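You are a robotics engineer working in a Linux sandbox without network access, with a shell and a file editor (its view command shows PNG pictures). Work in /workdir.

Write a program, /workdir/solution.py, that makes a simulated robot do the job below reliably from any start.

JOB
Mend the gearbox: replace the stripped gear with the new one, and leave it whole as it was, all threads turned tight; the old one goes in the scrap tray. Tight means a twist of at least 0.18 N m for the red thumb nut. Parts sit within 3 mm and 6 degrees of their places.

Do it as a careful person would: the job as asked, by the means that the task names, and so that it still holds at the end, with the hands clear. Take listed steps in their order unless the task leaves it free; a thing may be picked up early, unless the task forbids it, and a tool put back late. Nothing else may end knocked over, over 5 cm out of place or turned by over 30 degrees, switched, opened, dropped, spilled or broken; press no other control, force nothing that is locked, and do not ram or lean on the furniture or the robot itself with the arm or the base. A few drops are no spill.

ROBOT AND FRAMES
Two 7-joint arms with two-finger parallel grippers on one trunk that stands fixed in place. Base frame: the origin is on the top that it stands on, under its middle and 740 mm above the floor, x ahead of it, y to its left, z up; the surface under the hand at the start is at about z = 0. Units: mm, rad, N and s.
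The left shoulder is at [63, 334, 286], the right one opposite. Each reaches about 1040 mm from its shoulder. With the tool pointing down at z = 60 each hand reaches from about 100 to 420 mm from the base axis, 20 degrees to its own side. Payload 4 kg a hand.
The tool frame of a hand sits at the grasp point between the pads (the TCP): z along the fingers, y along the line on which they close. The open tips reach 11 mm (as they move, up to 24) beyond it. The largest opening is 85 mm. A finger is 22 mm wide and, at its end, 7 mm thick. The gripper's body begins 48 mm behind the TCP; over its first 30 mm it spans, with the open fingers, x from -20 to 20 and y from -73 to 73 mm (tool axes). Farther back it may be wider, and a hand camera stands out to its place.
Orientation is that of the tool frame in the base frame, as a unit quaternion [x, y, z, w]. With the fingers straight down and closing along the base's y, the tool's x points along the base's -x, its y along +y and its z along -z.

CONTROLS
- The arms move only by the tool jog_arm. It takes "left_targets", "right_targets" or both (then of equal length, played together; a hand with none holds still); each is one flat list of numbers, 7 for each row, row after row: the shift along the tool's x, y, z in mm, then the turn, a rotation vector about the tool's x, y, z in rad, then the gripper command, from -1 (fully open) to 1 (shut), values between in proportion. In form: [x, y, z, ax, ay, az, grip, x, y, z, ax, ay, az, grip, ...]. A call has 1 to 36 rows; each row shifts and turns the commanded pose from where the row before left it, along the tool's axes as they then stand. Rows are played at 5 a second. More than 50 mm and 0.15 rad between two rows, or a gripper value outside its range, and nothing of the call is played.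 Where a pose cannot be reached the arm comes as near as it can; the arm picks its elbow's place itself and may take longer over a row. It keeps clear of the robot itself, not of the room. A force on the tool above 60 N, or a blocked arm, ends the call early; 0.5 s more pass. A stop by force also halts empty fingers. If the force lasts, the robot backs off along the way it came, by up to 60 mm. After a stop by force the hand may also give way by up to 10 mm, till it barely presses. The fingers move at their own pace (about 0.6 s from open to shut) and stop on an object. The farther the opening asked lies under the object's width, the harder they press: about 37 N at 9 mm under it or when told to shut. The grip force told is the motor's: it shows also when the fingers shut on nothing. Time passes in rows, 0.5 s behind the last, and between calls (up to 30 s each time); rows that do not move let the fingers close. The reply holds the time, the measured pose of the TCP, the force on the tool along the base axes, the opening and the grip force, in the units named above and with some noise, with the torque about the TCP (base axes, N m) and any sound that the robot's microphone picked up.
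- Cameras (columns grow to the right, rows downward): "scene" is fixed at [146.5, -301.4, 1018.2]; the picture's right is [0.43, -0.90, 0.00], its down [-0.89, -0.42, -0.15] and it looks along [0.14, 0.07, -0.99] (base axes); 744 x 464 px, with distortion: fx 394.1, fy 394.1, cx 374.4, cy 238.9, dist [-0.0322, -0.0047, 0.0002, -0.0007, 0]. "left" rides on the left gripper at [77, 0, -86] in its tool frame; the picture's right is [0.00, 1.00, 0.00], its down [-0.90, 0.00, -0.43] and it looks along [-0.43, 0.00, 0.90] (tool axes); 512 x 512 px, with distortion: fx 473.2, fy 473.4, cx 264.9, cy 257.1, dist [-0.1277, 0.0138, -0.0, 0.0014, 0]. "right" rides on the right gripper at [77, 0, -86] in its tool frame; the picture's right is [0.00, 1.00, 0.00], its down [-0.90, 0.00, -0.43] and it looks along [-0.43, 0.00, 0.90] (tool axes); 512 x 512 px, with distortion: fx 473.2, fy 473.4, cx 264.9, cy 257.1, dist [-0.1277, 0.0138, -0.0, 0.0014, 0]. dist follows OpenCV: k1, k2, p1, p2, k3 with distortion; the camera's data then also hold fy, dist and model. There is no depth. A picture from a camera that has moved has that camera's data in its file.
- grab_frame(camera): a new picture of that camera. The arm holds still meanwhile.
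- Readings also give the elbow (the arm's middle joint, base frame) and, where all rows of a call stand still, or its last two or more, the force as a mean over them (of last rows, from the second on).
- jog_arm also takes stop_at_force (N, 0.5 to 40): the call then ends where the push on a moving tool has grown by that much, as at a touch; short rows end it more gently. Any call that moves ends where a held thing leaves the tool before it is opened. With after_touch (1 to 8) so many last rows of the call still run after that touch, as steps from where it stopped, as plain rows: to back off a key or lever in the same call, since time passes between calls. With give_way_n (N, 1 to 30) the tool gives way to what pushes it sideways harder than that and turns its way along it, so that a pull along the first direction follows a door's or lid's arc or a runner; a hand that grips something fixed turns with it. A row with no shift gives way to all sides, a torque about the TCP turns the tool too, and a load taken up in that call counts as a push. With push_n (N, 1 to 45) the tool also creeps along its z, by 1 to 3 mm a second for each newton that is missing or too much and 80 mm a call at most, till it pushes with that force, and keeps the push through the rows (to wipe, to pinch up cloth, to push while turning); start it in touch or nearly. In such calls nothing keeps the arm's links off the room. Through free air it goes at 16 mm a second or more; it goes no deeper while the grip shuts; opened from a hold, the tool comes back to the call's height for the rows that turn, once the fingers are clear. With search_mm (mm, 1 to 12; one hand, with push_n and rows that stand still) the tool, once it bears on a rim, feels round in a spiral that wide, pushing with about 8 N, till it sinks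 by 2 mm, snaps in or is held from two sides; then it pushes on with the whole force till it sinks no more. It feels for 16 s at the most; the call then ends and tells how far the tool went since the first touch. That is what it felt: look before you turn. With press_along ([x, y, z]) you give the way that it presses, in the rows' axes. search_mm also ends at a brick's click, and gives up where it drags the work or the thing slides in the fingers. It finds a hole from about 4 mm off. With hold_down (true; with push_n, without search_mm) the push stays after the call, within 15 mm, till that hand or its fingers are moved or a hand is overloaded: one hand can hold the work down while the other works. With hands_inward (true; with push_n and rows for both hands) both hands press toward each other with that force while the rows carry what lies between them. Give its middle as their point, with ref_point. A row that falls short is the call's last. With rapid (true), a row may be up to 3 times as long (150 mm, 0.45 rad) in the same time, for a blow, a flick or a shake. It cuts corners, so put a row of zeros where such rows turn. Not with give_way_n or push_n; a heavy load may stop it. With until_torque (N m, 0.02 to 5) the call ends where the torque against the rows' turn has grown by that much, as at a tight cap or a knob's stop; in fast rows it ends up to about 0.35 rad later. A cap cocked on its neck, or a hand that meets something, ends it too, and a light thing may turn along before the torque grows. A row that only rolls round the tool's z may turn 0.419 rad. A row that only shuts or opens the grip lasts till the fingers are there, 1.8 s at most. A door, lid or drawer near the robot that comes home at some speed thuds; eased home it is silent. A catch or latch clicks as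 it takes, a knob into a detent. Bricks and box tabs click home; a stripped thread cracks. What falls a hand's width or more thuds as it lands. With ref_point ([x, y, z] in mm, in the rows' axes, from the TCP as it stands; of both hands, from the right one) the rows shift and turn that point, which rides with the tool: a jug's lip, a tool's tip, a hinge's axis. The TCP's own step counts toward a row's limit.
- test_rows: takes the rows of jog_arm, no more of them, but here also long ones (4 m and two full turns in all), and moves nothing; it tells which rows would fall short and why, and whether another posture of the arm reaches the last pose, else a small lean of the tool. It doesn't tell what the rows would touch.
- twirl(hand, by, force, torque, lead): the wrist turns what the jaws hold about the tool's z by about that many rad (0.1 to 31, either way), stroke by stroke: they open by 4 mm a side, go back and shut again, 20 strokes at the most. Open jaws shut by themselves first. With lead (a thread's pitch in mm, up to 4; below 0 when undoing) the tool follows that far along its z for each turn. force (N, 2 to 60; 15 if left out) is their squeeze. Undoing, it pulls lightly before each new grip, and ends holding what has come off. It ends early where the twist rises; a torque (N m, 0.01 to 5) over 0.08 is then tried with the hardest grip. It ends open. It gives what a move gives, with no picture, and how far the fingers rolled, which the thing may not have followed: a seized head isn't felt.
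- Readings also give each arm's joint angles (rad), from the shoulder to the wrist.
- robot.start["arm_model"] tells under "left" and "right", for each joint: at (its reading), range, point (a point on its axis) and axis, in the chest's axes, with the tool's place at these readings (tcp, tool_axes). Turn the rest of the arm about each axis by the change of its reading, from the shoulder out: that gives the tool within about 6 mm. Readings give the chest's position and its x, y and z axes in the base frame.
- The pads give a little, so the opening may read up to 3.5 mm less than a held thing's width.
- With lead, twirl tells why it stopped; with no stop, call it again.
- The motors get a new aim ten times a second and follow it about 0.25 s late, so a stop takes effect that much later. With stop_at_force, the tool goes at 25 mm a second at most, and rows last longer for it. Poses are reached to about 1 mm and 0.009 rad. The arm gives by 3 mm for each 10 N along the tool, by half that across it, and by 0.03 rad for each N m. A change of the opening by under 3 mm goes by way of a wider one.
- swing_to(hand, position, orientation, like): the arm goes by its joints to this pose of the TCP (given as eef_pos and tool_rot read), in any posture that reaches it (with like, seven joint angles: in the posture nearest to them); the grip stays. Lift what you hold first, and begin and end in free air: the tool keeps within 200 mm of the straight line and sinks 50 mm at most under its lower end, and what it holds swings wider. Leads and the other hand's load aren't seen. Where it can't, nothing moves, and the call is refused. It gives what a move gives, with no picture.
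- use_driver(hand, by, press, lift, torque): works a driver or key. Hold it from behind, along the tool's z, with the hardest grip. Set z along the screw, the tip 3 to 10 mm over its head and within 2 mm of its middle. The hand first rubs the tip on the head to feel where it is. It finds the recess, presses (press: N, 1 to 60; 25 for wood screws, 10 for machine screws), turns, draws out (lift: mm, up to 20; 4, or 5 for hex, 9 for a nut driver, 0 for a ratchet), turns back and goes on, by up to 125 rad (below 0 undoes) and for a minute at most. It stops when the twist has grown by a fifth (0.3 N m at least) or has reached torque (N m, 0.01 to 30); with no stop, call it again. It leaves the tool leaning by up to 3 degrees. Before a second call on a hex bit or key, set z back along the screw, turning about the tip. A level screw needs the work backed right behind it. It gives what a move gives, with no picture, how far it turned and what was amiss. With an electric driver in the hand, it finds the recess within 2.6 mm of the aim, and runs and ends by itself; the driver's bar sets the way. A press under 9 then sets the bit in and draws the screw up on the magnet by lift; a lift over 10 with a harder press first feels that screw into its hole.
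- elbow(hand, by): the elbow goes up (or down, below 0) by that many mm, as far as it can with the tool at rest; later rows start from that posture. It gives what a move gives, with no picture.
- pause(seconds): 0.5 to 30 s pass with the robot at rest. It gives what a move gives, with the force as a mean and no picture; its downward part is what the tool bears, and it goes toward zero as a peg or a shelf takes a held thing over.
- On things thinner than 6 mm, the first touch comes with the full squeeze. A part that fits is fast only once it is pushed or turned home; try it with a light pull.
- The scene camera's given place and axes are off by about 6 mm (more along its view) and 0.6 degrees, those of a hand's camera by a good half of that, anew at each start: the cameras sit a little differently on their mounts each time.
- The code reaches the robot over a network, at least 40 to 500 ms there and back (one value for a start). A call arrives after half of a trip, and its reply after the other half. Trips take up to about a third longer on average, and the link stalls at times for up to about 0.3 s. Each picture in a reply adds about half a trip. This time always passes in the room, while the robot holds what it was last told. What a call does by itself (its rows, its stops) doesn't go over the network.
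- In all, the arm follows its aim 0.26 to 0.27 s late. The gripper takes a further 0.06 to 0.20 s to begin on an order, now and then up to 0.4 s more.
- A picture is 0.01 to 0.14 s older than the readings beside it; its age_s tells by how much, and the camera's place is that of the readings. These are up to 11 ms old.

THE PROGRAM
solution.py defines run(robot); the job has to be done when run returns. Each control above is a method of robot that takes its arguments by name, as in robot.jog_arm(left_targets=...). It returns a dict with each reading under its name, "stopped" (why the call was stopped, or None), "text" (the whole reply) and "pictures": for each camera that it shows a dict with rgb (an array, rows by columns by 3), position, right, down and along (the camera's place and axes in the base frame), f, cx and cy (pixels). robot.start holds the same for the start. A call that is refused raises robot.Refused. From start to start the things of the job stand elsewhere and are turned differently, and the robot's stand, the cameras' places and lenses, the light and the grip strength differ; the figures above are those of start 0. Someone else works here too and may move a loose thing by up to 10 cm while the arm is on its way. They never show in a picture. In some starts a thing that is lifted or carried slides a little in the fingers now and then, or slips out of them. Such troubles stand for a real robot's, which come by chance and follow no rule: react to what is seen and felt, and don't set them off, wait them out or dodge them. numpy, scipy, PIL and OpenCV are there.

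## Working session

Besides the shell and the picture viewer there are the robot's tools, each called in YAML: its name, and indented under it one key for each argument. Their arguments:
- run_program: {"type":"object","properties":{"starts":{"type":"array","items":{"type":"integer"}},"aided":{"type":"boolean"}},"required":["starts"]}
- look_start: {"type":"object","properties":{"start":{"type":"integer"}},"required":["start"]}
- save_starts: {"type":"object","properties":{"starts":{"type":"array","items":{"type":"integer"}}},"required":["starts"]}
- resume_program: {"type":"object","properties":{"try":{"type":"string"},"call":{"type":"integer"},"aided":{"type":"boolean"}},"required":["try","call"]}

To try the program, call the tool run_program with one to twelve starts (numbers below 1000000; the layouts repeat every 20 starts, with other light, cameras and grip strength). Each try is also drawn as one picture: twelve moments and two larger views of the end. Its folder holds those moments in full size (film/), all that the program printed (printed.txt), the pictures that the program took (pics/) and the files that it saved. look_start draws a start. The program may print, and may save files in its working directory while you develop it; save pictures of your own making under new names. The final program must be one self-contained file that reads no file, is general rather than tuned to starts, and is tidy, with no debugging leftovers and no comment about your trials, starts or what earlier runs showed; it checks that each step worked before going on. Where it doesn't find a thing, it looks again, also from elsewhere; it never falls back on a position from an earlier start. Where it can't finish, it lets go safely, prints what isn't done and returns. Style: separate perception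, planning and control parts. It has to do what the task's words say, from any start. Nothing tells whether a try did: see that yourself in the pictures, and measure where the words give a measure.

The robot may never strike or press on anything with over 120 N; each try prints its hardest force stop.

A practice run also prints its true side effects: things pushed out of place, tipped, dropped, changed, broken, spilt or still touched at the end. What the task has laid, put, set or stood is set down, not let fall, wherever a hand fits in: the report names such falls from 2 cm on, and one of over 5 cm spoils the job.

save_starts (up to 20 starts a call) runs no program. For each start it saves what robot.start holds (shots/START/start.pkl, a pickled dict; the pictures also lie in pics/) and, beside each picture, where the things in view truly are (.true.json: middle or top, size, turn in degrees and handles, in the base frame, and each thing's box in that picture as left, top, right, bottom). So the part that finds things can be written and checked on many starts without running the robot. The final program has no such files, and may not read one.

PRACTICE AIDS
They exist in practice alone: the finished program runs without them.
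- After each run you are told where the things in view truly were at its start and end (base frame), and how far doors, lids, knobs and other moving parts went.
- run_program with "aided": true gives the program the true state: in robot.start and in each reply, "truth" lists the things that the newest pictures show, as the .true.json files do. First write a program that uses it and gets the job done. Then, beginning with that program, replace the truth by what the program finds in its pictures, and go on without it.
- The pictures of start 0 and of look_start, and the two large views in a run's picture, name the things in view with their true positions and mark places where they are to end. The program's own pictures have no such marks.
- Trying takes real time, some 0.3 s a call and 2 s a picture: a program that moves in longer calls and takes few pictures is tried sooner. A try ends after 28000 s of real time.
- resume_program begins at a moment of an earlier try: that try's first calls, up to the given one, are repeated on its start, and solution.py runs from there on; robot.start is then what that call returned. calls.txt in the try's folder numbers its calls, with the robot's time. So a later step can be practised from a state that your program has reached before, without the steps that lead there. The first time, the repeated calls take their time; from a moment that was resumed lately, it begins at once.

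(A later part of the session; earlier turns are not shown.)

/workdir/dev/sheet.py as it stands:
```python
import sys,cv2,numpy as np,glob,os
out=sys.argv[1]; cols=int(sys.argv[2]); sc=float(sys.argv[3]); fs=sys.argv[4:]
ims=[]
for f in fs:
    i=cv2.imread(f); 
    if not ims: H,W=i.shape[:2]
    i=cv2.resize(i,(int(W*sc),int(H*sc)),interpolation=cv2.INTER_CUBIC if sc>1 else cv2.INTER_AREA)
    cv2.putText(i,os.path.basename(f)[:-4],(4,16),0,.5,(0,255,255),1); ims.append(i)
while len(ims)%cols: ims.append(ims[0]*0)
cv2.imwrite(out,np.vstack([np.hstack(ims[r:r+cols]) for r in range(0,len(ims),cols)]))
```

run_program:
  starts: [17]
  aided: true

```text
start 17: the program ran to its end; ended at 221 s after 32 calls; force stops 0; side effects: gearbox nut3 is still touched; picture: runs/005_start17/film.png
truly, at the start (base frame, mm): new gear middle [176.0, 239.0, 10.0], turned -150.0 degrees; green gear middle [215.0, 42.0, 42.0], turned -90.0 degrees; orange output gear middle [215.0, 4.0, 64.0], turned -90.0 degrees; long sleeve middle [215.0, 79.0, 54.0], turned -90.0 degrees; short sleeve middle [215.0, 42.0, 59.0], turned -90.0 degrees; clear gearbox cover middle [215.0, 48.0, 82.0], turned -90.0 degrees; red thumb nut middle [183.0, 140.0, 81.0], turned -90.0 degrees; red thumb nut middle [247.0, 140.0, 81.0], turned -90.0 degrees; red thumb nut middle [215.0, -44.0, 81.0], turned -90.0 degrees; stripped gear middle [217.0, 79.0, 31.0], turned -90.0 degrees; scrap tray top [230.0, -230.0, 4.0], turned -90.0 degrees; leaflet middle [533.0, 70.0, 133.0], turned -71.0 degrees; scrap tray middle [230.0, -230.0, 18.0], turned -90.0 degrees
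truly, at the end (base frame, mm): new gear middle [176.0, 239.0, 10.0], turned -150.0 degrees; green gear middle [215.0, 42.0, 42.0], turned -90.0 degrees; orange output gear middle [215.0, 4.0, 64.0], turned -90.0 degrees; long sleeve middle [215.0, 79.0, 54.0], turned -90.0 degrees; short sleeve middle [215.0, 42.0, 59.0], turned -90.0 degrees; clear gearbox cover middle [215.0, 48.0, 82.0], turned -90.0 degrees; red thumb nut middle [183.0, 140.0, 81.0], turned -90.0 degrees; red thumb nut middle [247.0, 140.0, 81.0], turned -90.0 degrees; red thumb nut middle [215.0, -44.0, 92.0], turned -164.0 degrees; stripped gear middle [217.0, 79.0, 31.0], turned -90.0 degrees; scrap tray top [230.0, -230.0, 4.0], turned -90.0 degrees; scrap tray middle [230.0, -230.0, 18.0], turned -90.0 degrees; leaflet middle [533.0, 70.0, 133.0], turned -71.0 degrees
move right [215. -44. 130.] err [ 0.5 -0.7  0.7] rot [2. 4. 6.] F [-0.5 -0.6  0.3] w 45.2 stop None q [ 0.63  0.37 -0.55  2.14  0.29  0.7   1.77] t 17.4 []
move right [215. -44. 101.] err [-0.3 -0.5  0.6] rot [ 4. -6. -6.] F [-0.2 -0.3  1. ] w 45.2 stop None q [ 0.69  0.43 -0.49  2.19  0.37  0.6   1.68] t 18.6 []
move right [215. -44. 101.] err [-0.1  0.7 -0.5] rot [ 2. -2.  6.] F [-0.3  0.7  0.2] w 45.2 stop None q [ 0.69  0.44 -0.5   2.18  0.37  0.6   1.69] t 19.5 []
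move right [214.9 -43.3 100.5] err [ 0.1 -0.7  0.1] rot [-8.01  3.98 -2.  ] F [ 2.8 -3.  -0.7] w 26.0 stop None q [ 0.69  0.44 -0.5   2.18  0.37  0.61  1.7 ] t 21.7 []
t: 21.7 | right_eef_pos: [215.0, -44.0, 100.6] | right_tool_rot: [-0.002, 1.0, -0.003, -0.001] | right_ft_force: [2.8, -3.0, -0.7] | right_mean force: [1.66, -1.9, 0.07] | right_moment: [0.08, -0.09, 0.07] | right_gripper_width: 26.0 | right_finger_force: 20.2 | right_joint angles: [0.689, 0.442, -0.497, 2.176, 0.367, 0.609, 1.695] | right joints allow a turn about the tool's z of: [6.109, -2.269]
t: 98.0 | right_eef_pos: [215.0, -44.4, 103.2] | right_tool_rot: [0.819, -0.574, 0.009, 0.001] | right_ft_force: [0.5, -0.1, -0.3] | right_mean force: [-0.03, 0.09, -0.02] | right_moment: [0.04, 0.03, 0.0] | right_gripper_width: 38.8 | right_finger_force: 0.0 | right_joint angles: [0.241, 0.846, -1.339, 2.162, 1.019, 1.049, 2.902] | fingers rolled: -14.486 | strokes: 6
['stopped', 'text', 't', 'chest position', 'chest axes', 'fingers rolled', 'strokes', 'truth', 'pictures']
t: 168.3 | right_eef_pos: [214.8, -44.2, 105.4] | right_tool_rot: [0.817, -0.576, 0.006, -0.003] | right_ft_force: [-0.4, -0.6, 0.1] | right_mean force: [-0.12, -0.08, 0.06] | right_moment: [0.03, 0.01, -0.01] | right_gripper_width: 38.8 | right_finger_force: 0.1 | right_joint angles: [0.227, 0.85, -1.358, 2.168, 1.026, 1.054, 2.889] | fingers rolled: -12.566 | strokes: 5
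['stopped', 'text', 't', 'chest position', 'chest axes', 'fingers rolled', 'strokes', 'truth', 'pictures']
t: 221.0 | right_eef_pos: [215.0, -44.3, 112.7] | right_tool_rot: [0.815, -0.579, 0.001, -0.004] | right_ft_force: [0.0, 0.6, -0.4] | right_moment: [0.02, 0.01, 0.02] | right_gripper_width: 25.9 | right_finger_force: 34.8 | right_joint angles: [0.202, 0.846, -1.386, 2.161, 1.007, 1.065, 2.901] | fingers rolled: -9.425 | strokes: 4 | stopped: it has come off its thread and is still held
['stopped', 'text', 't', 'chest position', 'chest axes', 'fingers rolled', 'strokes', 'truth', 'pictures']
```

```bash
cd /workdir; d=$(ls -d runs/* | tail -1); echo $d; cut -c1-900 $d/printed.txt | head -24
```

```text
runs/005_start17
move right [215. -44. 200.] err [ 0.7  2.4 -1.9] rot [-4. -2.  0.] F [ 0.7 -0.4  0.3] w 45.2 stop None q [ 0.57  0.24 -0.6   2.02  0.17  0.93  1.88] t 1.9 []
move right [215. -44. 200.] err [ 0.1 -0.8  0.6] rot [0. 0. 0.] F [-0.3  0.4 -0.2] w 45.2 stop None q [ 0.56  0.23 -0.6   2.03  0.16  0.93  1.9 ] t 2.8 []
move right [215. -44. 200.] err [-0.8 -0.6 -0.3] rot [0. 0. 0.] F [-0.8 -0.5  0.5] w 45.2 stop None q [ 0.56  0.23 -0.6   2.03  0.16  0.93  1.89] t 3.7 []
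move right [215. -44. 200.] err [ 0.2 -1.1  0.7] rot [ 0.  0. -2.] F [-1.   0.3 -0.9] w 45.2 stop None q [ 0.56  0.23 -0.6   2.03  0.16  0.93  1.9 ] t 4.7 []
zero [215.1 -45.1 200.6] 5.6
zero [215.1 -45.1 200.6] 6.5
x+.3 [215.1 -45.1 200.6]
x+.3 [214.  -44.6 201.6]
x+.3 [214.1 -44.8 201.5]
x+.3 [213.1 -45.3 201.4]
x+.3 [213.3 -45.3 201.5]
x-.3 [213.2 -45.3 201.5]
x-.3 [214.2 -45.7 201.4]
x-.3 [214.1 -45.7 201.4]
x-.3 [214.2 -44.5 201.4]
x-.3 [215.4 -45.2 201.3]
{'stopped': None, 'text': 'right hand would fall short: row 1 (row 1: joint 4 at its end (1 is at the shoulder); short by 108.0 mm and 0.0 rad; no clear posture reaches the last pose from here; it does with the tool turned by [-0.192, 0.192, 0.0] rad about the base axes)', 'right hand would fall short': 'row 1 (row 1: joint 4 at its end (1 is at the shoulder); short by 108.0 mm and 0.0 rad; no clear posture reaches the last pose from here; it does with the tool turned by [-0.192, 0.192, 0.0] rad about the base axes)', 'truth': [{'name': 'new gear', 'centre': [176.0, 239.0, 10.0], 'size': [56.0, 56.0, 20.0], 'yaw': -150.0, 'tilt': 0, 'foot_top_z': [0.0, 20.0]}, {'name': 'green gear', 'centre': [215.0, 42.0, 42.0], 'size': [52.0, 52.0, 20.0], 'yaw': -90.0, 'tilt': 0, 'foot_top_z': [32.0, 52.0]}, {'name': 'orange output gear', 'centre': [215.0, 4.0, 64.0], 'size': [56.0, 56.0, 42.0], 'yaw':
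{'stopped': None, 'text': 'every row is in reach', 'every row is in reach': '', 'truth': [{'name': 'new gear', 'centre': [176.0, 239.0, 10.0], 'size': [56.0, 56.0, 20.0], 'yaw': -150.0, 'tilt': 0, 'foot_top_z': [0.0, 20.0]}, {'name': 'green gear', 'centre': [215.0, 42.0, 42.0], 'size': [52.0, 52.0, 20.0], 'yaw': -90.0, 'tilt': 0, 'foot_top_z': [32.0, 52.0]}, {'name': 'orange output gear', 'centre': [215.0, 4.0, 64.0], 'size': [56.0, 56.0, 42.0], 'yaw': -90.0, 'tilt': 0, 'foot_top_z': [43.0, 85.0]}, {'name': 'long sleeve', 'centre': [215.0, 79.0, 54.0], 'size': [15.0, 15.0, 25.0], 'yaw': -90.0, 'tilt': 0, 'foot_top_z': [41.0, 66.0]}, {'name': 'short sleeve', 'centre': [215.0, 42.0, 59.0], 'size': [15.0, 15.0, 14.0], 'yaw': -90.0, 'tilt': 0, 'foot_top_z': [52.0, 66.0]}, {'name': 'clear gearbox cover', 'centre': [215.0, 48.0, 82.0], 'size': [212.0, 92.0, 29.0], 'yaw': -90.0, 'tilt': 0, 'foo
{'stopped': None, 'text': 'right hand would fall short: row 2 (row 2: joint 6, 7 at its end (1 is at the shoulder); short by 1.0 mm and 1.501 rad; another posture of the arm reaches the last pose)', 'right hand would fall short': 'row 2 (row 2: joint 6, 7 at its end (1 is at the shoulder); short by 1.0 mm and 1.501 rad; another posture of the arm reaches the last pose)', 'truth': [{'name': 'new gear', 'centre': [176.0, 239.0, 10.0], 'size': [56.0, 56.0, 20.0], 'yaw': -150.0, 'tilt': 0, 'foot_top_z': [0.0, 20.0]}, {'name': 'green gear', 'centre': [215.0, 42.0, 42.0], 'size': [52.0, 52.0, 20.0], 'yaw': -90.0, 'tilt': 0, 'foot_top_z': [32.0, 52.0]}, {'name': 'orange output gear', 'centre': [215.0, 4.0, 64.0], 'size': [56.0, 56.0, 42.0], 'yaw': -90.0, 'tilt': 0, 'foot_top_z': [43.0, 85.0]}, {'name': 'long sleeve', 'centre': [215.0, 79.0, 54.0], 'size': [15.0, 15.0, 25.0], 'yaw': -90.0, 'tilt
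move right [215. -44. 130.] err [ 0.5 -0.7  0.7] rot [2. 4. 6.] F [-0.5 -0.6  0.3] w 45.2 stop None q [ 0.63  0.37 -0.55  2.14  0.29  0.7   1.77] t 17.4 []
move right [215. -44. 101.] err [-0.3 -0.5  0.6] rot [ 4. -6. -6.] F [-0.2 -0.3  1. ] w 45.2 stop None q [ 0.69  0.43 -0.49  2.19  0.37  0.6   1.68] t 18.6 []
move right [215. -44. 101.] err [-0.1  0.7 -0.5] rot [ 2. -2.  6.] F [-0.3  0.7  0.2] w 45.2 stop None q [ 0.69  0.44 -0.5   2.18  0.37  0.6   1.69] t 19.5 []
move right [214.9 -43.3 100.5] err [ 0.1 -0.7  0.1] rot [-8.01  3.98 -2.  ] F [ 2.8 -3.  -0.7] w 26.0 stop None q [ 0.69  0.44 -0.5   2.18  0.37  0.61  1.7 ] t 21.7 []
t: 21.7 | right_eef_pos: [215.0, -44.0, 100.6] | right_tool_rot: [-0.002, 1.0, -0.003, -0.001] | right_ft_force: [2.8, -3.0, -0.7] | right_mean force: [1.66, -1.9, 0.07] | right_moment: [0.08, -0.09, 0.07] | right_gripper_width: 26.0 | right_finger_force: 20.2 | right_joint angles: [0.689, 0.442, -0.497, 2.176, 0.367, 0.609, 1.695] | right joints allow a turn about the tool's z of: [6.109, -2.269]
```

```bash
cd /workdir; d=runs/005_start17; cat $d/calls.txt | tail -12; python3 dev/sheet.py dev/a.png 3 1.0 $(ls $d/pics/*right.png | tail -6)
```

```text
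21 17.6 s grab_frame
22 18.6 s jog_arm
23 19.5 s jog_arm
24 19.7 s grab_frame
25 21.7 s jog_arm
26 21.9 s grab_frame
27 98.0 s twirl
28 98.2 s grab_frame
29 168.3 s twirl
30 168.5 s grab_frame
31 221.0 s twirl
32 221.2 s grab_frame
```

View /workdir/dev/a.png

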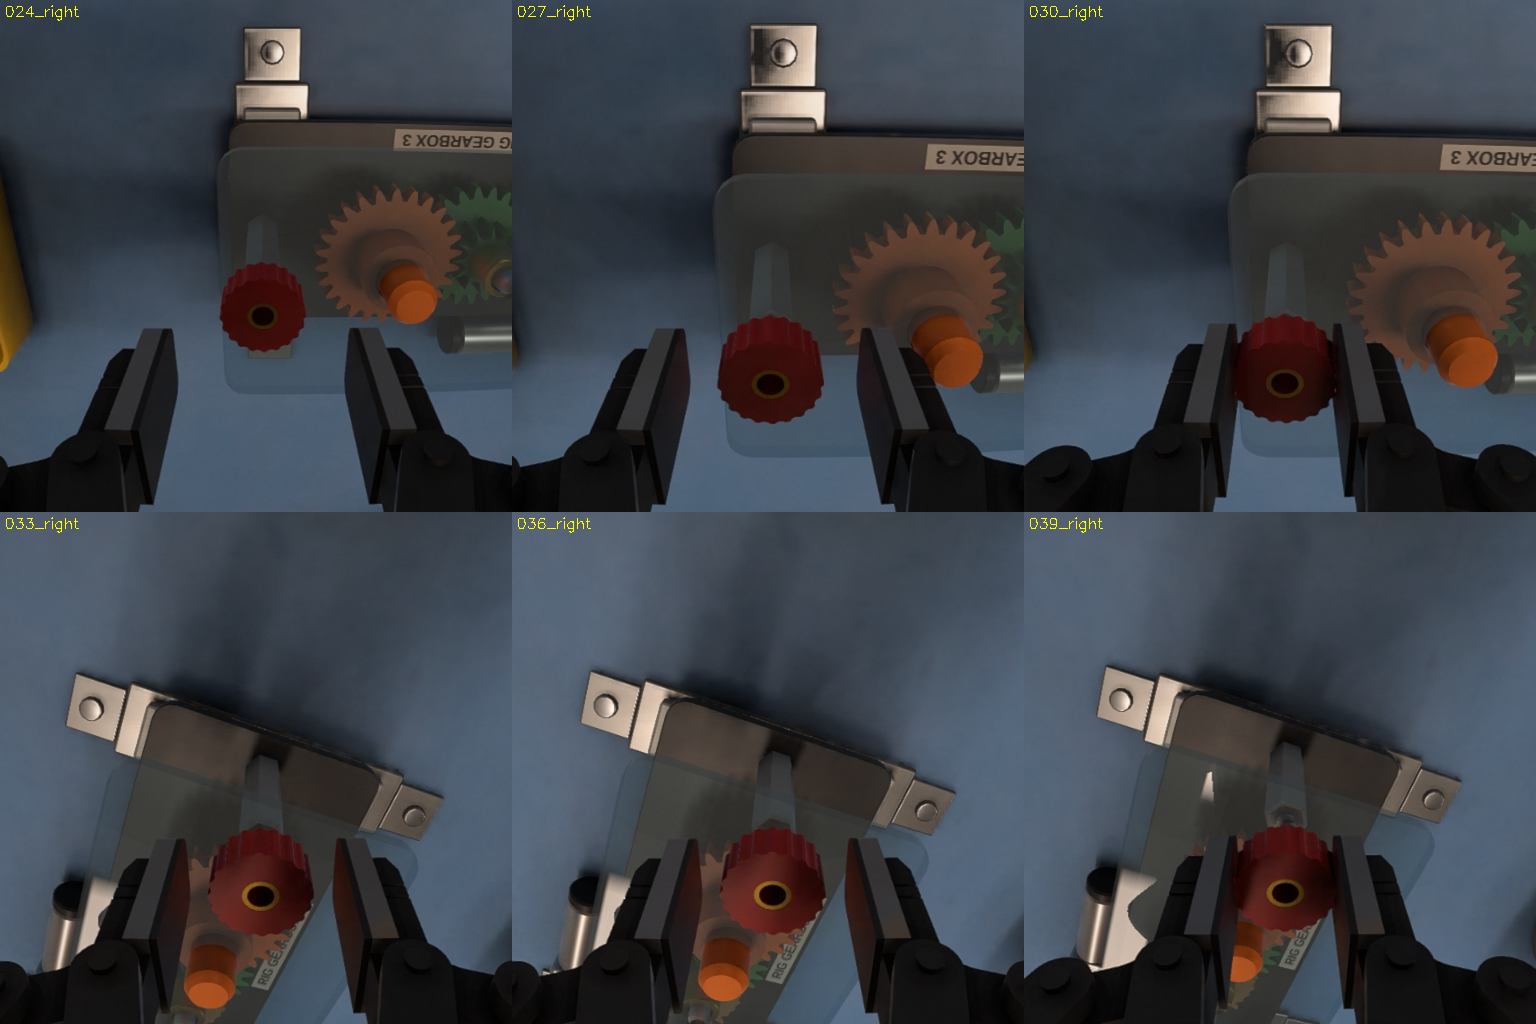

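```bash
cd /workdir; cat > dev/lib1.py <<'EOF'
import numpy as np, cv2, pickle, json, time
from scipy.spatial.transform import Rotation as Rot
np.set_printoptions(precision=2, suppress=True, linewidth=200)
def down(yaw):
    return Rot.from_euler('z', yaw).as_matrix() @ np.diag([-1., 1, -1])
def g(w): return float(np.clip(1-2*w/85,-1,1))
def tip(w): return 11+np.sqrt(56.7**2-(37-(85-w)/2)**2)-43
def extra(rep):
    return ' | '.join(l for l in rep['text'].split('\n') if not l.startswith(('left','right','chest','t:')))
class Arm:
    def __init__(s, robot, side, grip=None):
        s.r, s.side = robot, side
        s.take(robot.start); s.grip = g(s.w) if grip is None else grip
        s.sync(); s.log=[]
    def sync(s): s.cp, s.cR = s.p.copy(), s.R.copy()
    def take(s, rep):
        s.rep = rep
        s.p = np.array(rep[s.side+'_eef_pos'], float); s.R = Rot.from_quat(rep[s.side+'_tool_rot']).as_matrix()
        s.f = np.array(rep.get(s.side+'_mean force',rep[s.side+'_ft_force'])); s.m = np.array(rep[s.side+'_moment'])
        s.w = rep[s.side+'_gripper_width']; s.q = np.array(rep[s.side+'_joint angles'])
        s.ff = rep[s.side+'_finger_force']
        return rep
    def rows(s, p, R, grip, step=45, turn=0.14):
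        p0, R0 = s.cp, s.cR
        d = np.array(p, float) - p0; rv = Rot.from_matrix(R0.T @ R).as_rotvec()
        n = int(max(1, np.ceil(np.linalg.norm(d)/step), np.ceil(np.linalg.norm(rv)/turn)))
        out = []; Rc = R0
        for i in range(n):
            out.append(list(Rc.T @ d/n) + list(rv/n) + [grip]); Rc = Rc @ Rot.from_rotvec(rv/n).as_matrix()
        return out
    def jog(s, rows, **kw):
        for i in range(0, len(rows), 36):
            rep = s.take(s.r.jog_arm(**{s.side+'_targets': [float(x) for r in rows[i:i+36] for x in r]}, **kw))
            for r in rows[i:i+36]:
                s.cp = s.cp + s.cR@np.array(r[:3]); s.cR = s.cR@Rot.from_rotvec(r[3:6]).as_matrix()
            if rep['stopped'] or 'push_n' in kw or 'give_way_n' in kw or np.linalg.norm(s.cp-s.p)>6: s.sync()
            if rep['stopped']: break
        return rep
    def say(s, tag):
        yaw=np.arctan2(-s.R[1,0],-s.R[0,0])
        print(tag, 'p', s.p, 'e', s.p-s.cp, 'yaw %.3f'%yaw, 'F', s.f, 'M', s.m, 'w', s.w, s.ff, 'q7 %.2f'%s.q[6], extra(s.rep))
    def move(s, p, R=None, grip=None, step=45, turn=0.14, tag=None, **kw):
        R = s.cR if R is None else R
        if grip is not None: s.grip = grip
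        rep = s.jog(s.rows(p, R, s.grip, step, turn), **kw)
        s.log.append((s.cp.copy(),s.cR.copy(),s.p.copy(),s.R.copy(),s.q.copy()))
        if tag or rep['stopped']: s.say(tag)
        return rep
    def z(s, z, **kw): return s.move([s.cp[0],s.cp[1],z], **kw)
    def jaw(s, w, tag=None): return s.move(s.cp, grip=g(w), tag=tag)
    def look(s):
        rep = s.r.grab_frame(camera=s.side); s.lastlook=rep; return rep['pictures'][s.side]
    def truth(s, name):
        return [(t['centre'],t['yaw'],t['tilt']) for t in s.rep.get('truth',[]) if name in t['name'] and 'centre' in t]
    def yawto(s, yaw):
        """turn by the way that keeps joint 7 in range"""
        cur=np.arctan2(-s.cR[1,0],-s.cR[0,0]); d=(yaw-cur+np.pi)%(2*np.pi)-np.pi
        if abs(s.q[6]+d)>3.0: d-=np.sign(d)*2*np.pi
        s.move(s.cp,down(cur))
        n=int(np.ceil(abs(d)/0.4))
        if n: s.jog([[0,0,0,0,0,-d/n,s.grip]]*n)
CAM = np.array([77., 0, -86])
def cam_pose(target, dist, yaw, pitch):
    R = Rot.from_euler('z', yaw).as_matrix() @ Rot.from_euler('y', -(pitch-0.4445)).as_matrix() @ np.diag([-1., 1, -1])
    al = R @ np.array([-0.43, 0, 0.903])
    return np.array(target) - dist*al - R @ CAM, R
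EOF
cat dev/lib1.py > solution.py; cat >> solution.py <<'EOF'
def pick(A,xy,ztip,w,yaw,name,op=14):
    A.z(150); A.yawto(yaw); A.move([*xy,150],down(yaw),g(w+op)); z=ztip+tip(w)
    A.z(z+25); A.look(); A.z(z,step=5,stop_at_force=5,tag=name+' down'); A.jaw(0,'shut'); A.look()
    A.z(z+12,step=2,tag='lift'); A.z(z+45,step=8,tag='lift'); A.z(150); A.look()
def put(A,xy,zfoot_tip,w,yaw,name):
    A.yawto(yaw); A.move([*xy,150],down(yaw)); z=zfoot_tip+tip(w)
    A.z(z+6); A.z(z-4,step=0.7,stop_at_force=3,tag=name+' put'); A.look(); A.jaw(w+12); A.z(z+40); A.look(); print(A.truth(name)); A.z(150); A.look()
def run(robot):
    A = Arm(robot, 'right')
    A.move([215,-44,200], down(0), g(45))
    for k,(xy,park) in enumerate([((215,-44),(340,-40)),((183,140),(340,20)),((247,140),(340,80))]):
        A.yawto(-1.5); A.move([*xy,150], down(-1.5), g(40)); A.z(125); A.look(); A.z(101,step=10)
        for i in range(3):
            rep=A.take(robot.twirl(hand='right', by=-31, force=30, lead=-1.0)); A.sync(); A.say('twirl')
            if rep['stopped']: break
        A.grip=1; A.move(A.cp,down(np.arctan2(-A.R[1,0],-A.R[0,0]))); A.z(150); A.look()
        put(A,park,5,26,0,'nut')
    pick(A,(215,61),79,20,0,'cover')
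    put(A,(430,-260),12,20,0,'cover')
    for yaw in (0,-1.57,-3.14):
        A.yawto(yaw)
        for y in (-10,50,110):
            A.move([215,y,125],down(yaw),-1); A.look()
    pickle.dump(A.log,open('log.pkl','wb'))
EOF
```

```text
(no output)
```

run_program:
  starts: [17]
  aided: true

```text
start 17: the program ran to its end; ended at 695 s after 117 calls; force stops 0; side effects: none; picture: runs/006_start17/film.png
truly, at the start (base frame, mm): new gear middle [176.0, 239.0, 10.0], turned -150.0 degrees; green gear middle [215.0, 42.0, 42.0], turned -90.0 degrees; orange output gear middle [215.0, 4.0, 64.0], turned -90.0 degrees; long sleeve middle [215.0, 79.0, 54.0], turned -90.0 degrees; short sleeve middle [215.0, 42.0, 59.0], turned -90.0 degrees; clear gearbox cover middle [215.0, 48.0, 82.0], turned -90.0 degrees; red thumb nut middle [183.0, 140.0, 81.0], turned -90.0 degrees; red thumb nut middle [247.0, 140.0, 81.0], turned -90.0 degrees; red thumb nut middle [215.0, -44.0, 81.0], turned -90.0 degrees; stripped gear middle [217.0, 79.0, 31.0], turned -90.0 degrees; scrap tray top [230.0, -230.0, 4.0], turned -90.0 degrees; leaflet middle [533.0, 70.0, 133.0], turned -71.0 degrees; scrap tray middle [230.0, -230.0, 18.0], turned -90.0 degrees
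truly, at the end (base frame, mm): new gear middle [176.0, 239.0, 10.0], turned -150.0 degrees; green gear middle [215.0, 42.0, 42.0], turned -90.0 degrees; orange output gear middle [215.0, 4.0, 64.0], turned -90.0 degrees; long sleeve middle [215.0, 79.0, 54.0], turned -90.0 degrees; short sleeve middle [215.0, 42.0, 59.0], turned -90.0 degrees; clear gearbox cover middle [429.0, -273.0, 15.0], turned -90.0 degrees; red thumb nut middle [339.0, -40.0, 9.0], turned -13.0 degrees; stripped gear middle [217.0, 79.0, 31.0], turned -90.0 degrees; scrap tray top [230.0, -230.0, 4.0], turned -90.0 degrees; leaflet middle [533.0, 70.0, 133.0], turned -71.0 degrees; scrap tray middle [230.0, -230.0, 18.0], turned -90.0 degrees
24 0.08 0.1 ] M [-0.03 -0.03 -0.03] w 38.4 0.0 q7 2.92 fingers rolled: -12.758 | strokes: 5
twirl p [183.  140.  103.1] e [0. 0. 0.] yaw 1.805 F [ 0.23 -0.11 -0.08] M [-0.01  0.   -0.03] w 38.4 0.1 q7 2.89 fingers rolled: -12.566 | strokes: 5
twirl p [183.6 139.8 109.7] e [0. 0. 0.] yaw 1.799 F [-0.3  0.1 -0.3] M [ 0.01 -0.03  0.03] w 25.8 35.0 q7 2.90 fingers rolled: -9.425 | strokes: 4 | stopped: it has come off its thread and is still held
nut put p [340.5  21.2  27.7] e [0. 0. 0.] yaw 0.006 F [-0.3 -0.4  0.9] M [ 0.04  0.01 -0.03] w 25.8 34.5 q7 2.47 stopped in row 14 (right hand): the force on the tool changed by as much as was asked; the commanded pose now lies on the row's line, as far along as the tool got
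[([340.0, 22.0, 9.0], -6.0, 0), ([247.0, 140.0, 81.0], -90.0, 0), ([339.0, -40.0, 9.0], -13.0, 0)]
twirl p [246.9 139.9 103.7] e [0. 0. 0.] yaw 1.625 F [0.17 0.07 0.12] M [-0.02 -0.02  0.02] w 38.9 0.1 q7 2.91 fingers rolled: -15.708 | strokes: 6
twirl p [247.  139.8 106.2] e [0. 0. 0.] yaw 1.625 F [ 0.06  0.07 -0.09] M [-0.02  0.03  0.  ] w 38.2 0.0 q7 2.89 fingers rolled: -12.566 | strokes: 5
twirl p [247.5 138.9 112. ] e [0. 0. 0.] yaw 1.625 F [0.4 0.8 0.1] M [0.03 0.01 0.  ] w 25.2 35.1 q7 2.89 fingers rolled: -9.425 | strokes: 4 | stopped: it has come off its thread and is still held
nut put p [340.2  80.5  30.3] e [0. 0. 0.] yaw 0.006 F [-0.3  0.2  0.7] M [0.   0.03 0.  ] w 25.2 34.8 q7 2.26 stopped in row 12 (right hand): the force on the tool changed by as much as was asked; the commanded pose now lies on the row's line, as far along as the tool got
[([340.0, 22.0, 9.0], -6.0, 0), ([341.0, 80.0, 9.0], 166.0, 0), ([339.0, -40.0, 9.0], -13.0, 0)]
cover down p [215.3  60.5 103.3] e [ 0.3  -0.5  -0.22] yaw -0.004 F [ 0.5  0.  -0.4] M [ 0.06 -0.03  0.02] w 34.3 0.0 q7 2.00 
shut p [215.2  60.5 103.2] e [ 0.2  -0.5  -0.32] yaw -0.004 F [-0.18 -0.05  0.51] M [-0.3   0.12 -0.09] w 21.9 34.8 q7 2.00 
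lift p [214.1  61.1 115.5] e [-0.9   0.1  -0.02] yaw -0.004 F [-1.2  0.6 -1.2] M [0.05 0.02 0.  ] w 21.9 35.0 q7 1.99 
lift p [214.   60.7 149.5] e [-1.   -0.3   0.98] yaw -0.004 F [-0.7 -0.1 -1.5] M [0.02 0.03 0.01] w 21.9 34.7 q7 2.00 
cover put p [ 429.1 -260.6   36.3] e [0. 0. 0.] yaw -0.004 F [ 1.1 -0.8 -0.1] M [ 0.12  0.05 -0.05] w 21.9 34.6 q7 2.69 stopped in row 10 (right hand): the force on the tool changed by as much as was asked; the commanded pose now lies on the row's line, as far along as the tool got
[([429.0, -273.0, 15.0], -90.0, 0)]
```

```bash
cd /workdir; d=$(ls -d runs/* | tail -1); echo $d; cut -c1-300 $d/printed.txt | head -8; ls $d; ls $d/pics/*right.png | wc -l
```

```text
runs/006_start17
twirl p [214.8 -44.2 103.3] e [0. 0. 0.] yaw 1.991 F [ 0.23 -0.08 -0.23] M [-0.01 -0.01  0.02] w 38.5 0.0 q7 2.96 fingers rolled: -16.057 | strokes: 6
twirl p [214.8 -43.9 104.7] e [0. 0. 0.] yaw 1.987 F [-0.04  0.09 -0.1 ] M [-0.03  0.01 -0.03] w 38.2 0.0 q7 2.96 fingers rolled: -12.566 | strokes: 5
twirl p [215.4 -44.6 111. ] e [0. 0. 0.] yaw 1.987 F [-0.6 -0.1 -0.1] M [ 0.04  0.01 -0.02] w 25.2 34.7 q7 2.95 fingers rolled: -6.283 | strokes: 3 | stopped: it has come off its thread and is still held
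nut put p [339.2 -39.6  28.8] e [0. 0. 0.] yaw 0.004 F [-0.4 -0.4 -0.3] M [-0.01 -0.01  0.  ] w 25.2 34.7 q7 2.19 stopped in row 12 (right hand): the force on the tool changed by as much as was asked; the commanded pose now lies on the row's line, as far along as the tool got
[([183.0, 140.0, 81.0], -90.0, 0), ([247.0, 140.0, 81.0], -90.0, 0), ([339.0, -40.0, 9.0], -13.0, 0)]
twirl p [183.1 139.8 100.9] e [0. 0. 0.] yaw 1.806 F [0.24 0.08 0.1 ] M [-0.03 -0.03 -0.03] w 38.4 0.0 q7 2.92 fingers rolled: -12.758 | strokes: 5
twirl p [183.  140.  103.1] e [0. 0. 0.] yaw 1.805 F [ 0.23 -0.11 -0.08] M [-0.01  0.   -0.03] w 38.4 0.1 q7 2.89 fingers rolled: -12.566 | strokes: 5
twirl p [183.6 139.8 109.7] e [0. 0. 0.] yaw 1.799 F [-0.3  0.1 -0.3] M [ 0.01 -0.03  0.03] w 25.8 35.0 q7 2.90 fingers rolled: -9.425 | strokes: 4 | stopped: it has come off its thread and is still held
calls.txt
film
film.png
log.pkl
pics
printed.txt
solution.py
31
```

```bash
cd /workdir; d=runs/006_start17; ls -l --time-style=full-iso solution.py $d/film.png $d/solution.py; f=($(ls $d/pics/*right.png)); python3 dev/sheet.py dev/a.png 4 0.9 ${f[@]:1:5} ${f[@]:15:7};  python3 dev/sheet.py dev/b.png 3 1.2 ${f[@]:22:9}; tail -3 $d/calls.txt
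```

```text
-rw-r--r-- 1 agent agent 1390419 1970-01-01 00:00:00.000000000 +0000 runs/006_start17/film.png
-rw-r--r-- 1 agent agent    4983 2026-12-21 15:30:54.716288797 +0000 runs/006_start17/solution.py
-rw-r--r-- 1 agent agent    4983 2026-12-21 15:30:39.652379294 +0000 solution.py
115 693.7 s grab_frame
116 694.9 s jog_arm
117 695.1 s grab_frame
```

View /workdir/dev/a.png

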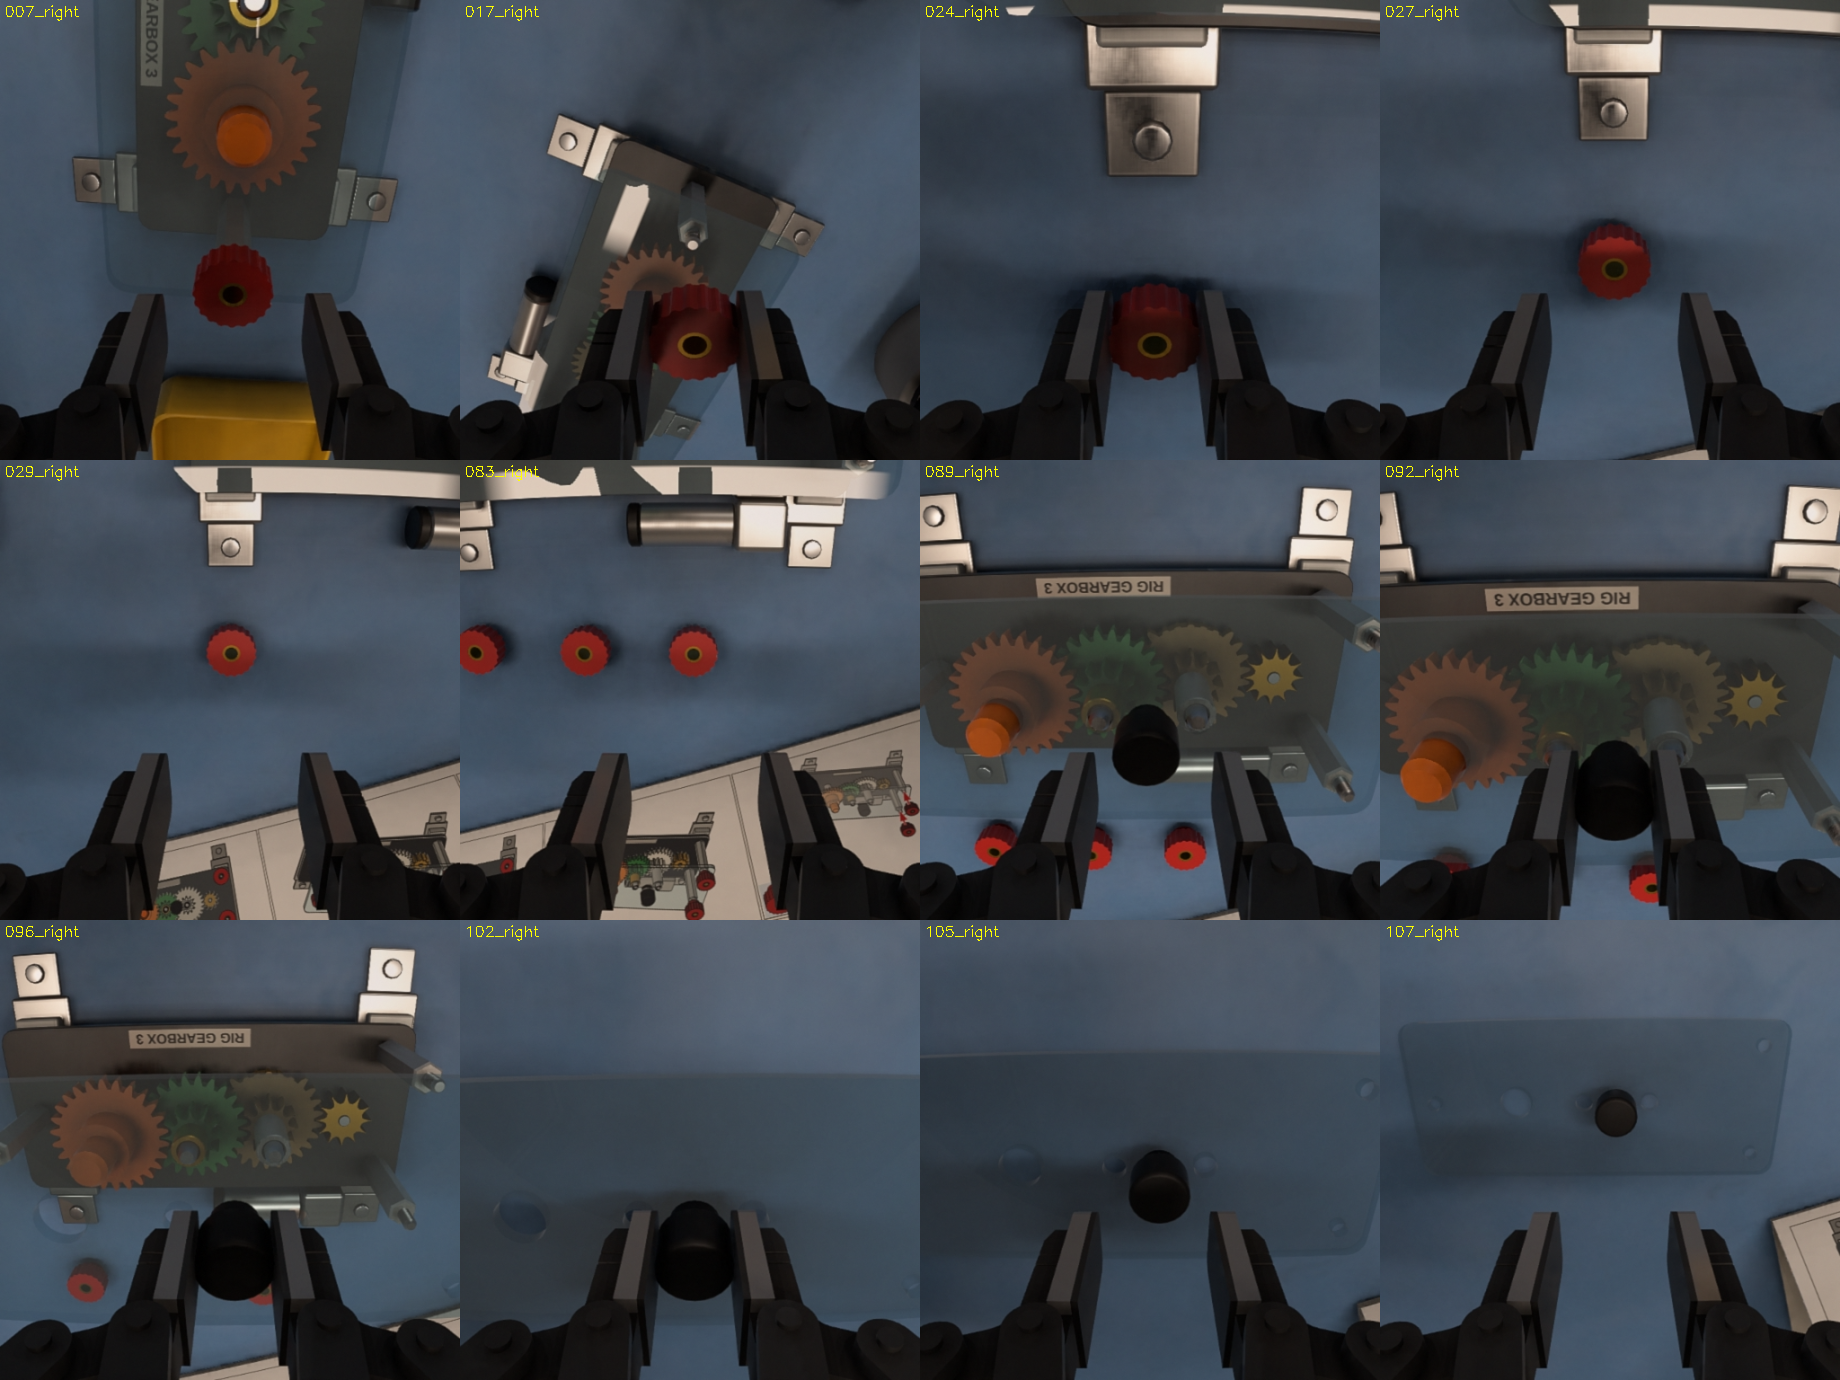

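View /workdir/dev/b.png

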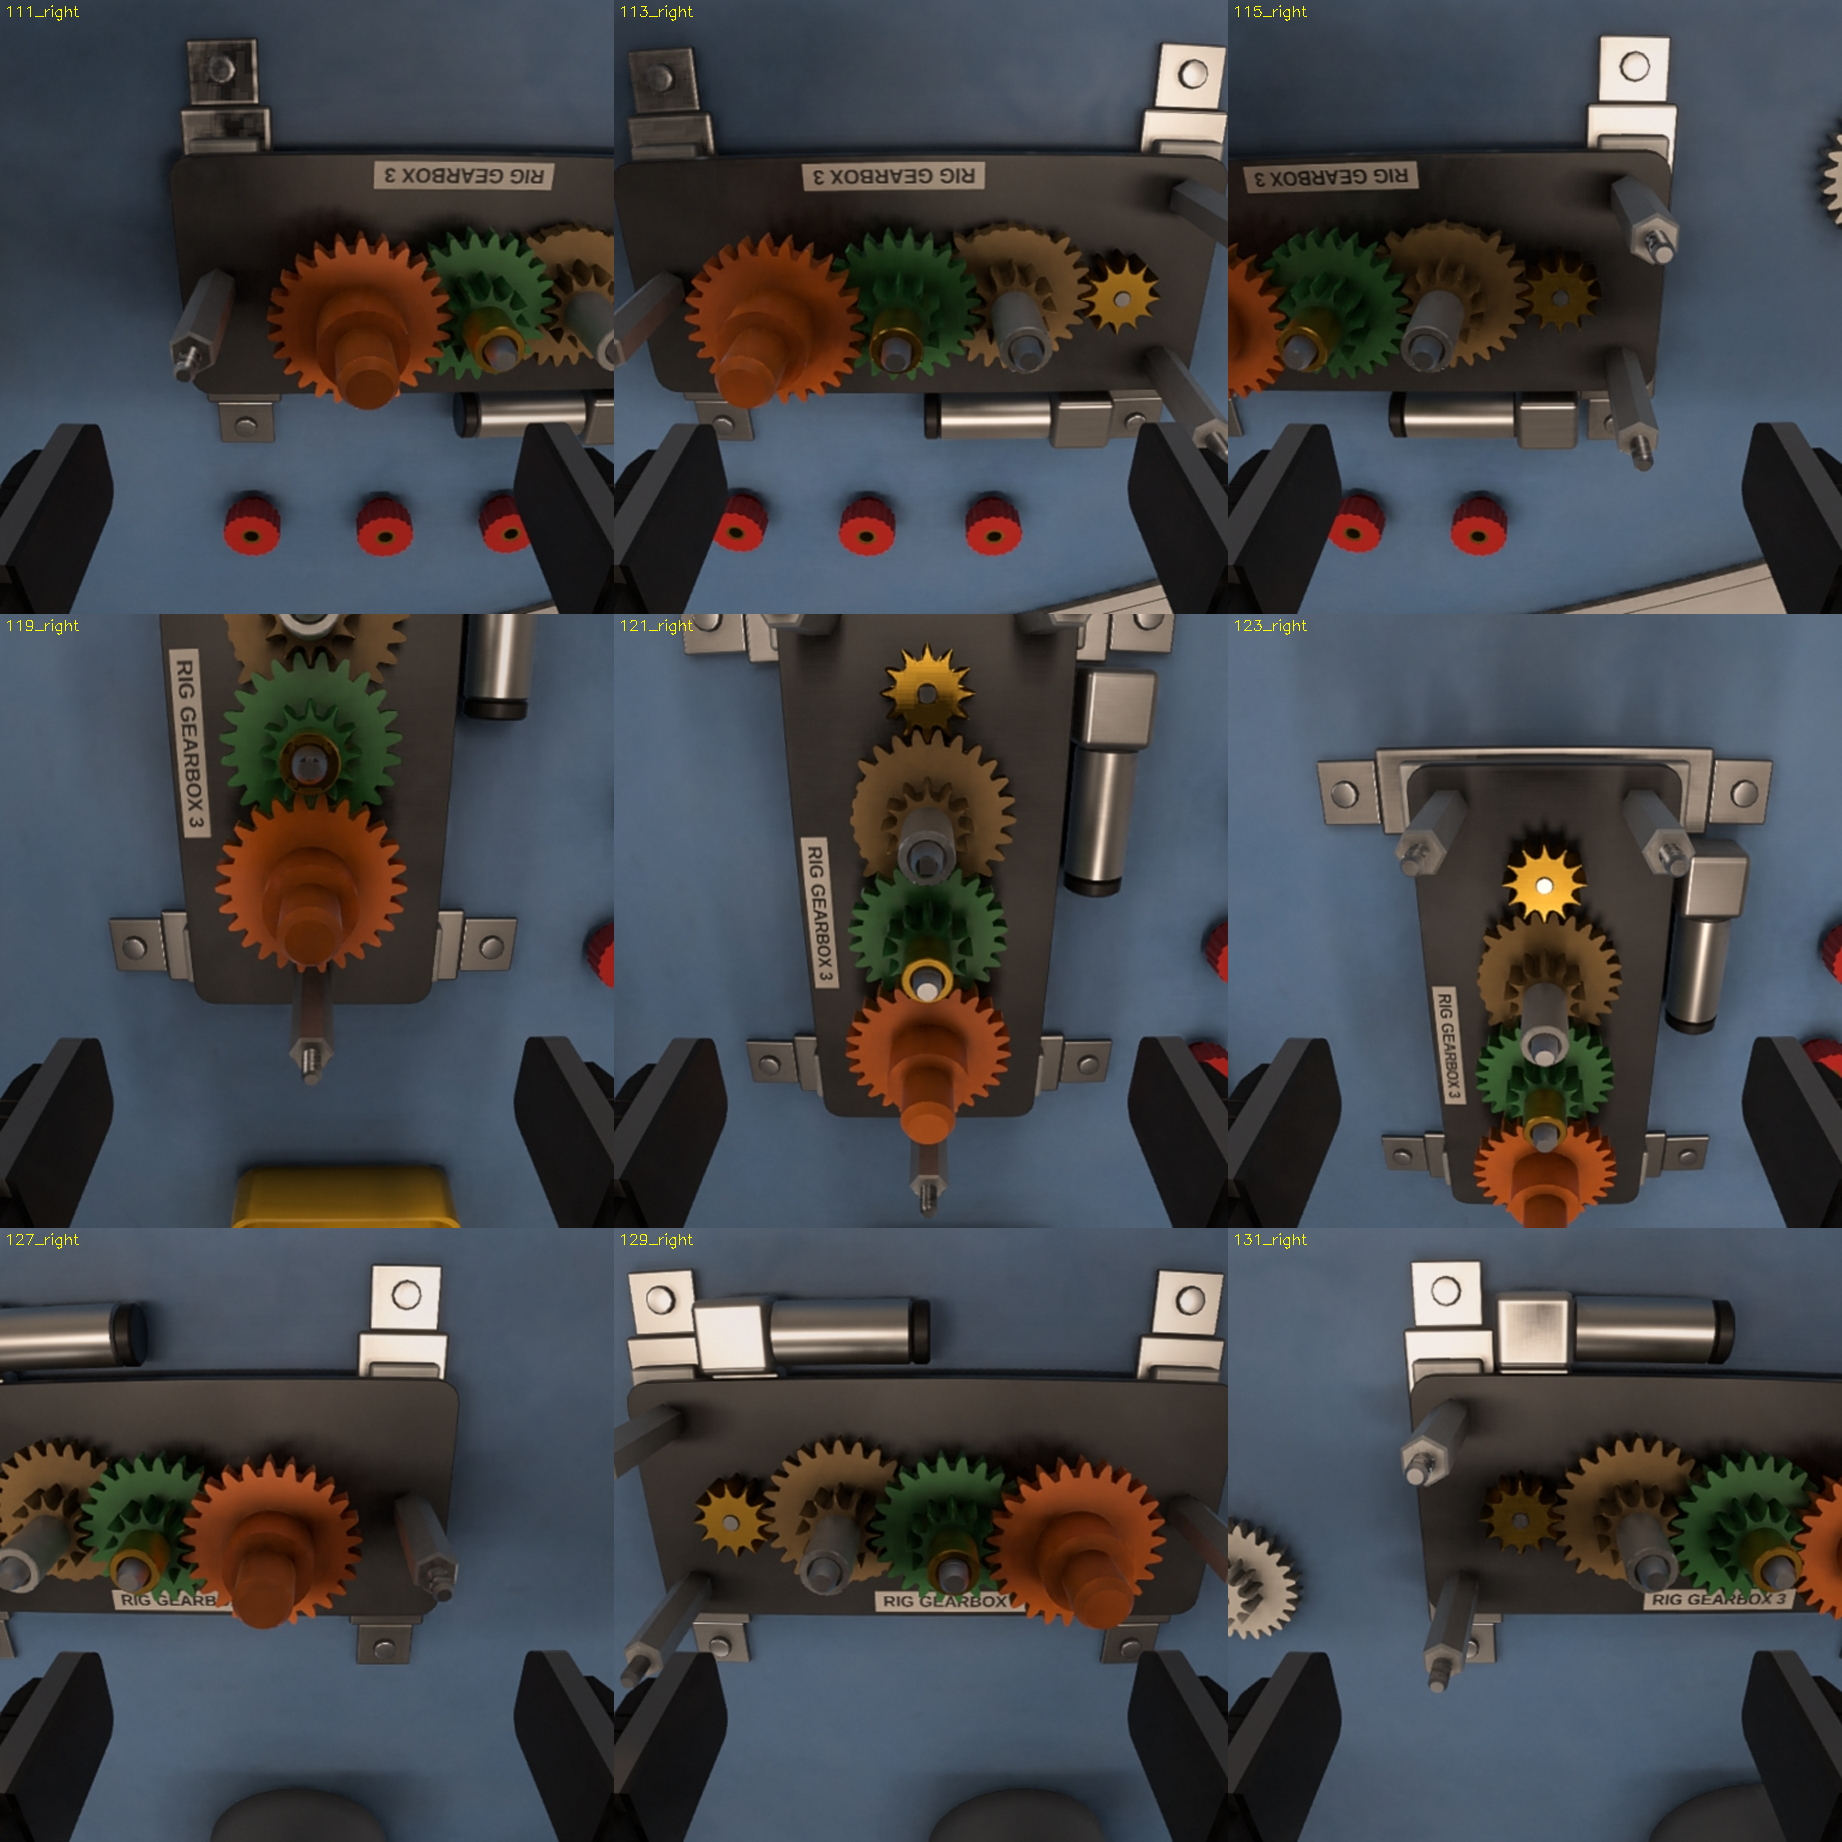

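```bash
cd /workdir; cat dev/lib1.py > solution.py; cat >> solution.py <<'EOF'
T0=time.time()
def clock(A,tag): print('   [%s real %.0f sim %.0f]'%(tag,time.time()-T0,A.rep['t']))
def pick(A,xy,ztip,w,yaw,name,op=14):
    A.z(150); A.yawto(yaw); A.move([*xy,150],down(yaw),g(w+op)); z=ztip+tip(w)
    A.z(z+25); A.look(); A.z(z,step=5,stop_at_force=5,tag=name+' down'); A.jaw(0,'shut'); A.look()
    A.z(z+12,step=2,tag='lift'); A.z(z+45,step=8,tag='lift'); A.z(150); A.look()
def put(A,xy,zfoot_tip,w,yaw,name):
    A.yawto(yaw); A.move([*xy,150],down(yaw)); z=zfoot_tip+tip(w)
    A.z(z+6); A.z(z-4,step=0.7,stop_at_force=3,tag=name+' put'); A.jaw(w+12); A.z(z+40); A.look(); A.z(150)
def roll(A,d,dz=0,**kw):
    n=int(np.ceil(abs(d)/0.41)); return A.jog([[0,0,-dz/n,0,0,-d/n,A.grip]]*n,**kw)
def run(robot):
    A = Arm(robot, 'right')
    A.move([215,-44,200], down(0), g(45)); clock(A,'start')
    for k,(xy,park) in enumerate([((215,-44),(340,-40)),((183,140),(340,20)),((247,140),(340,80))]):
        A.move([*xy,150], None, g(36)); roll(A,-2.7-A.q[6]); A.z(101,step=10); clock(A,'at nut'); tot=0
        for i in range(9):
            A.jaw(0); d=5.4
            roll(A,d); tot+=d
            if k==0: A.say('turned'); clock(A,'turn')
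            z=A.cp[2]+d/6.283; A.z(z+3,step=1.5); A.say('pull %.1f'%tot)
            if A.f[2]>-3 and tot>20: break
            A.z(z); A.jaw(36); roll(A,-d)
            if k==0: clock(A,'back')
        A.z(150); 
        put(A,park,5,26,0,'nut'); clock(A,'parked')
    pick(A,(215,61),79,22,0,'cover')
    put(A,(430,-260),12,22,0,'cover'); clock(A,'cover')
    pick(A,(215,79),52,15,-np.pi/2,'long'); put(A,(340,-100),11,15,0,'long')
    pick(A,(215,42),55,15,-np.pi/2,'short'); put(A,(340,-150),3,15,0,'short')
    pick(A,(215,4),69,17,-np.pi/2,'orange'); put(A,(320,-380),26,17,0,'orange')
    pick(A,(215,42),34,52,-np.pi/2,'green',10); put(A,(100,-130),2,52,0,'green')
    pick(A,(215,79),32,28,-np.pi/2,'old',12); put(A,(230,-230),15,28,0,'old'); clock(A,'done')
    for yaw in (0,-1.57,-3.14):
        A.yawto(yaw)
        for y in (10,90):
            A.move([215,y,125],down(yaw),-1); A.look()
    pickle.dump(A.log,open('log.pkl','wb')); clock(A,'end')
EOF
```

```text
(no output)
```

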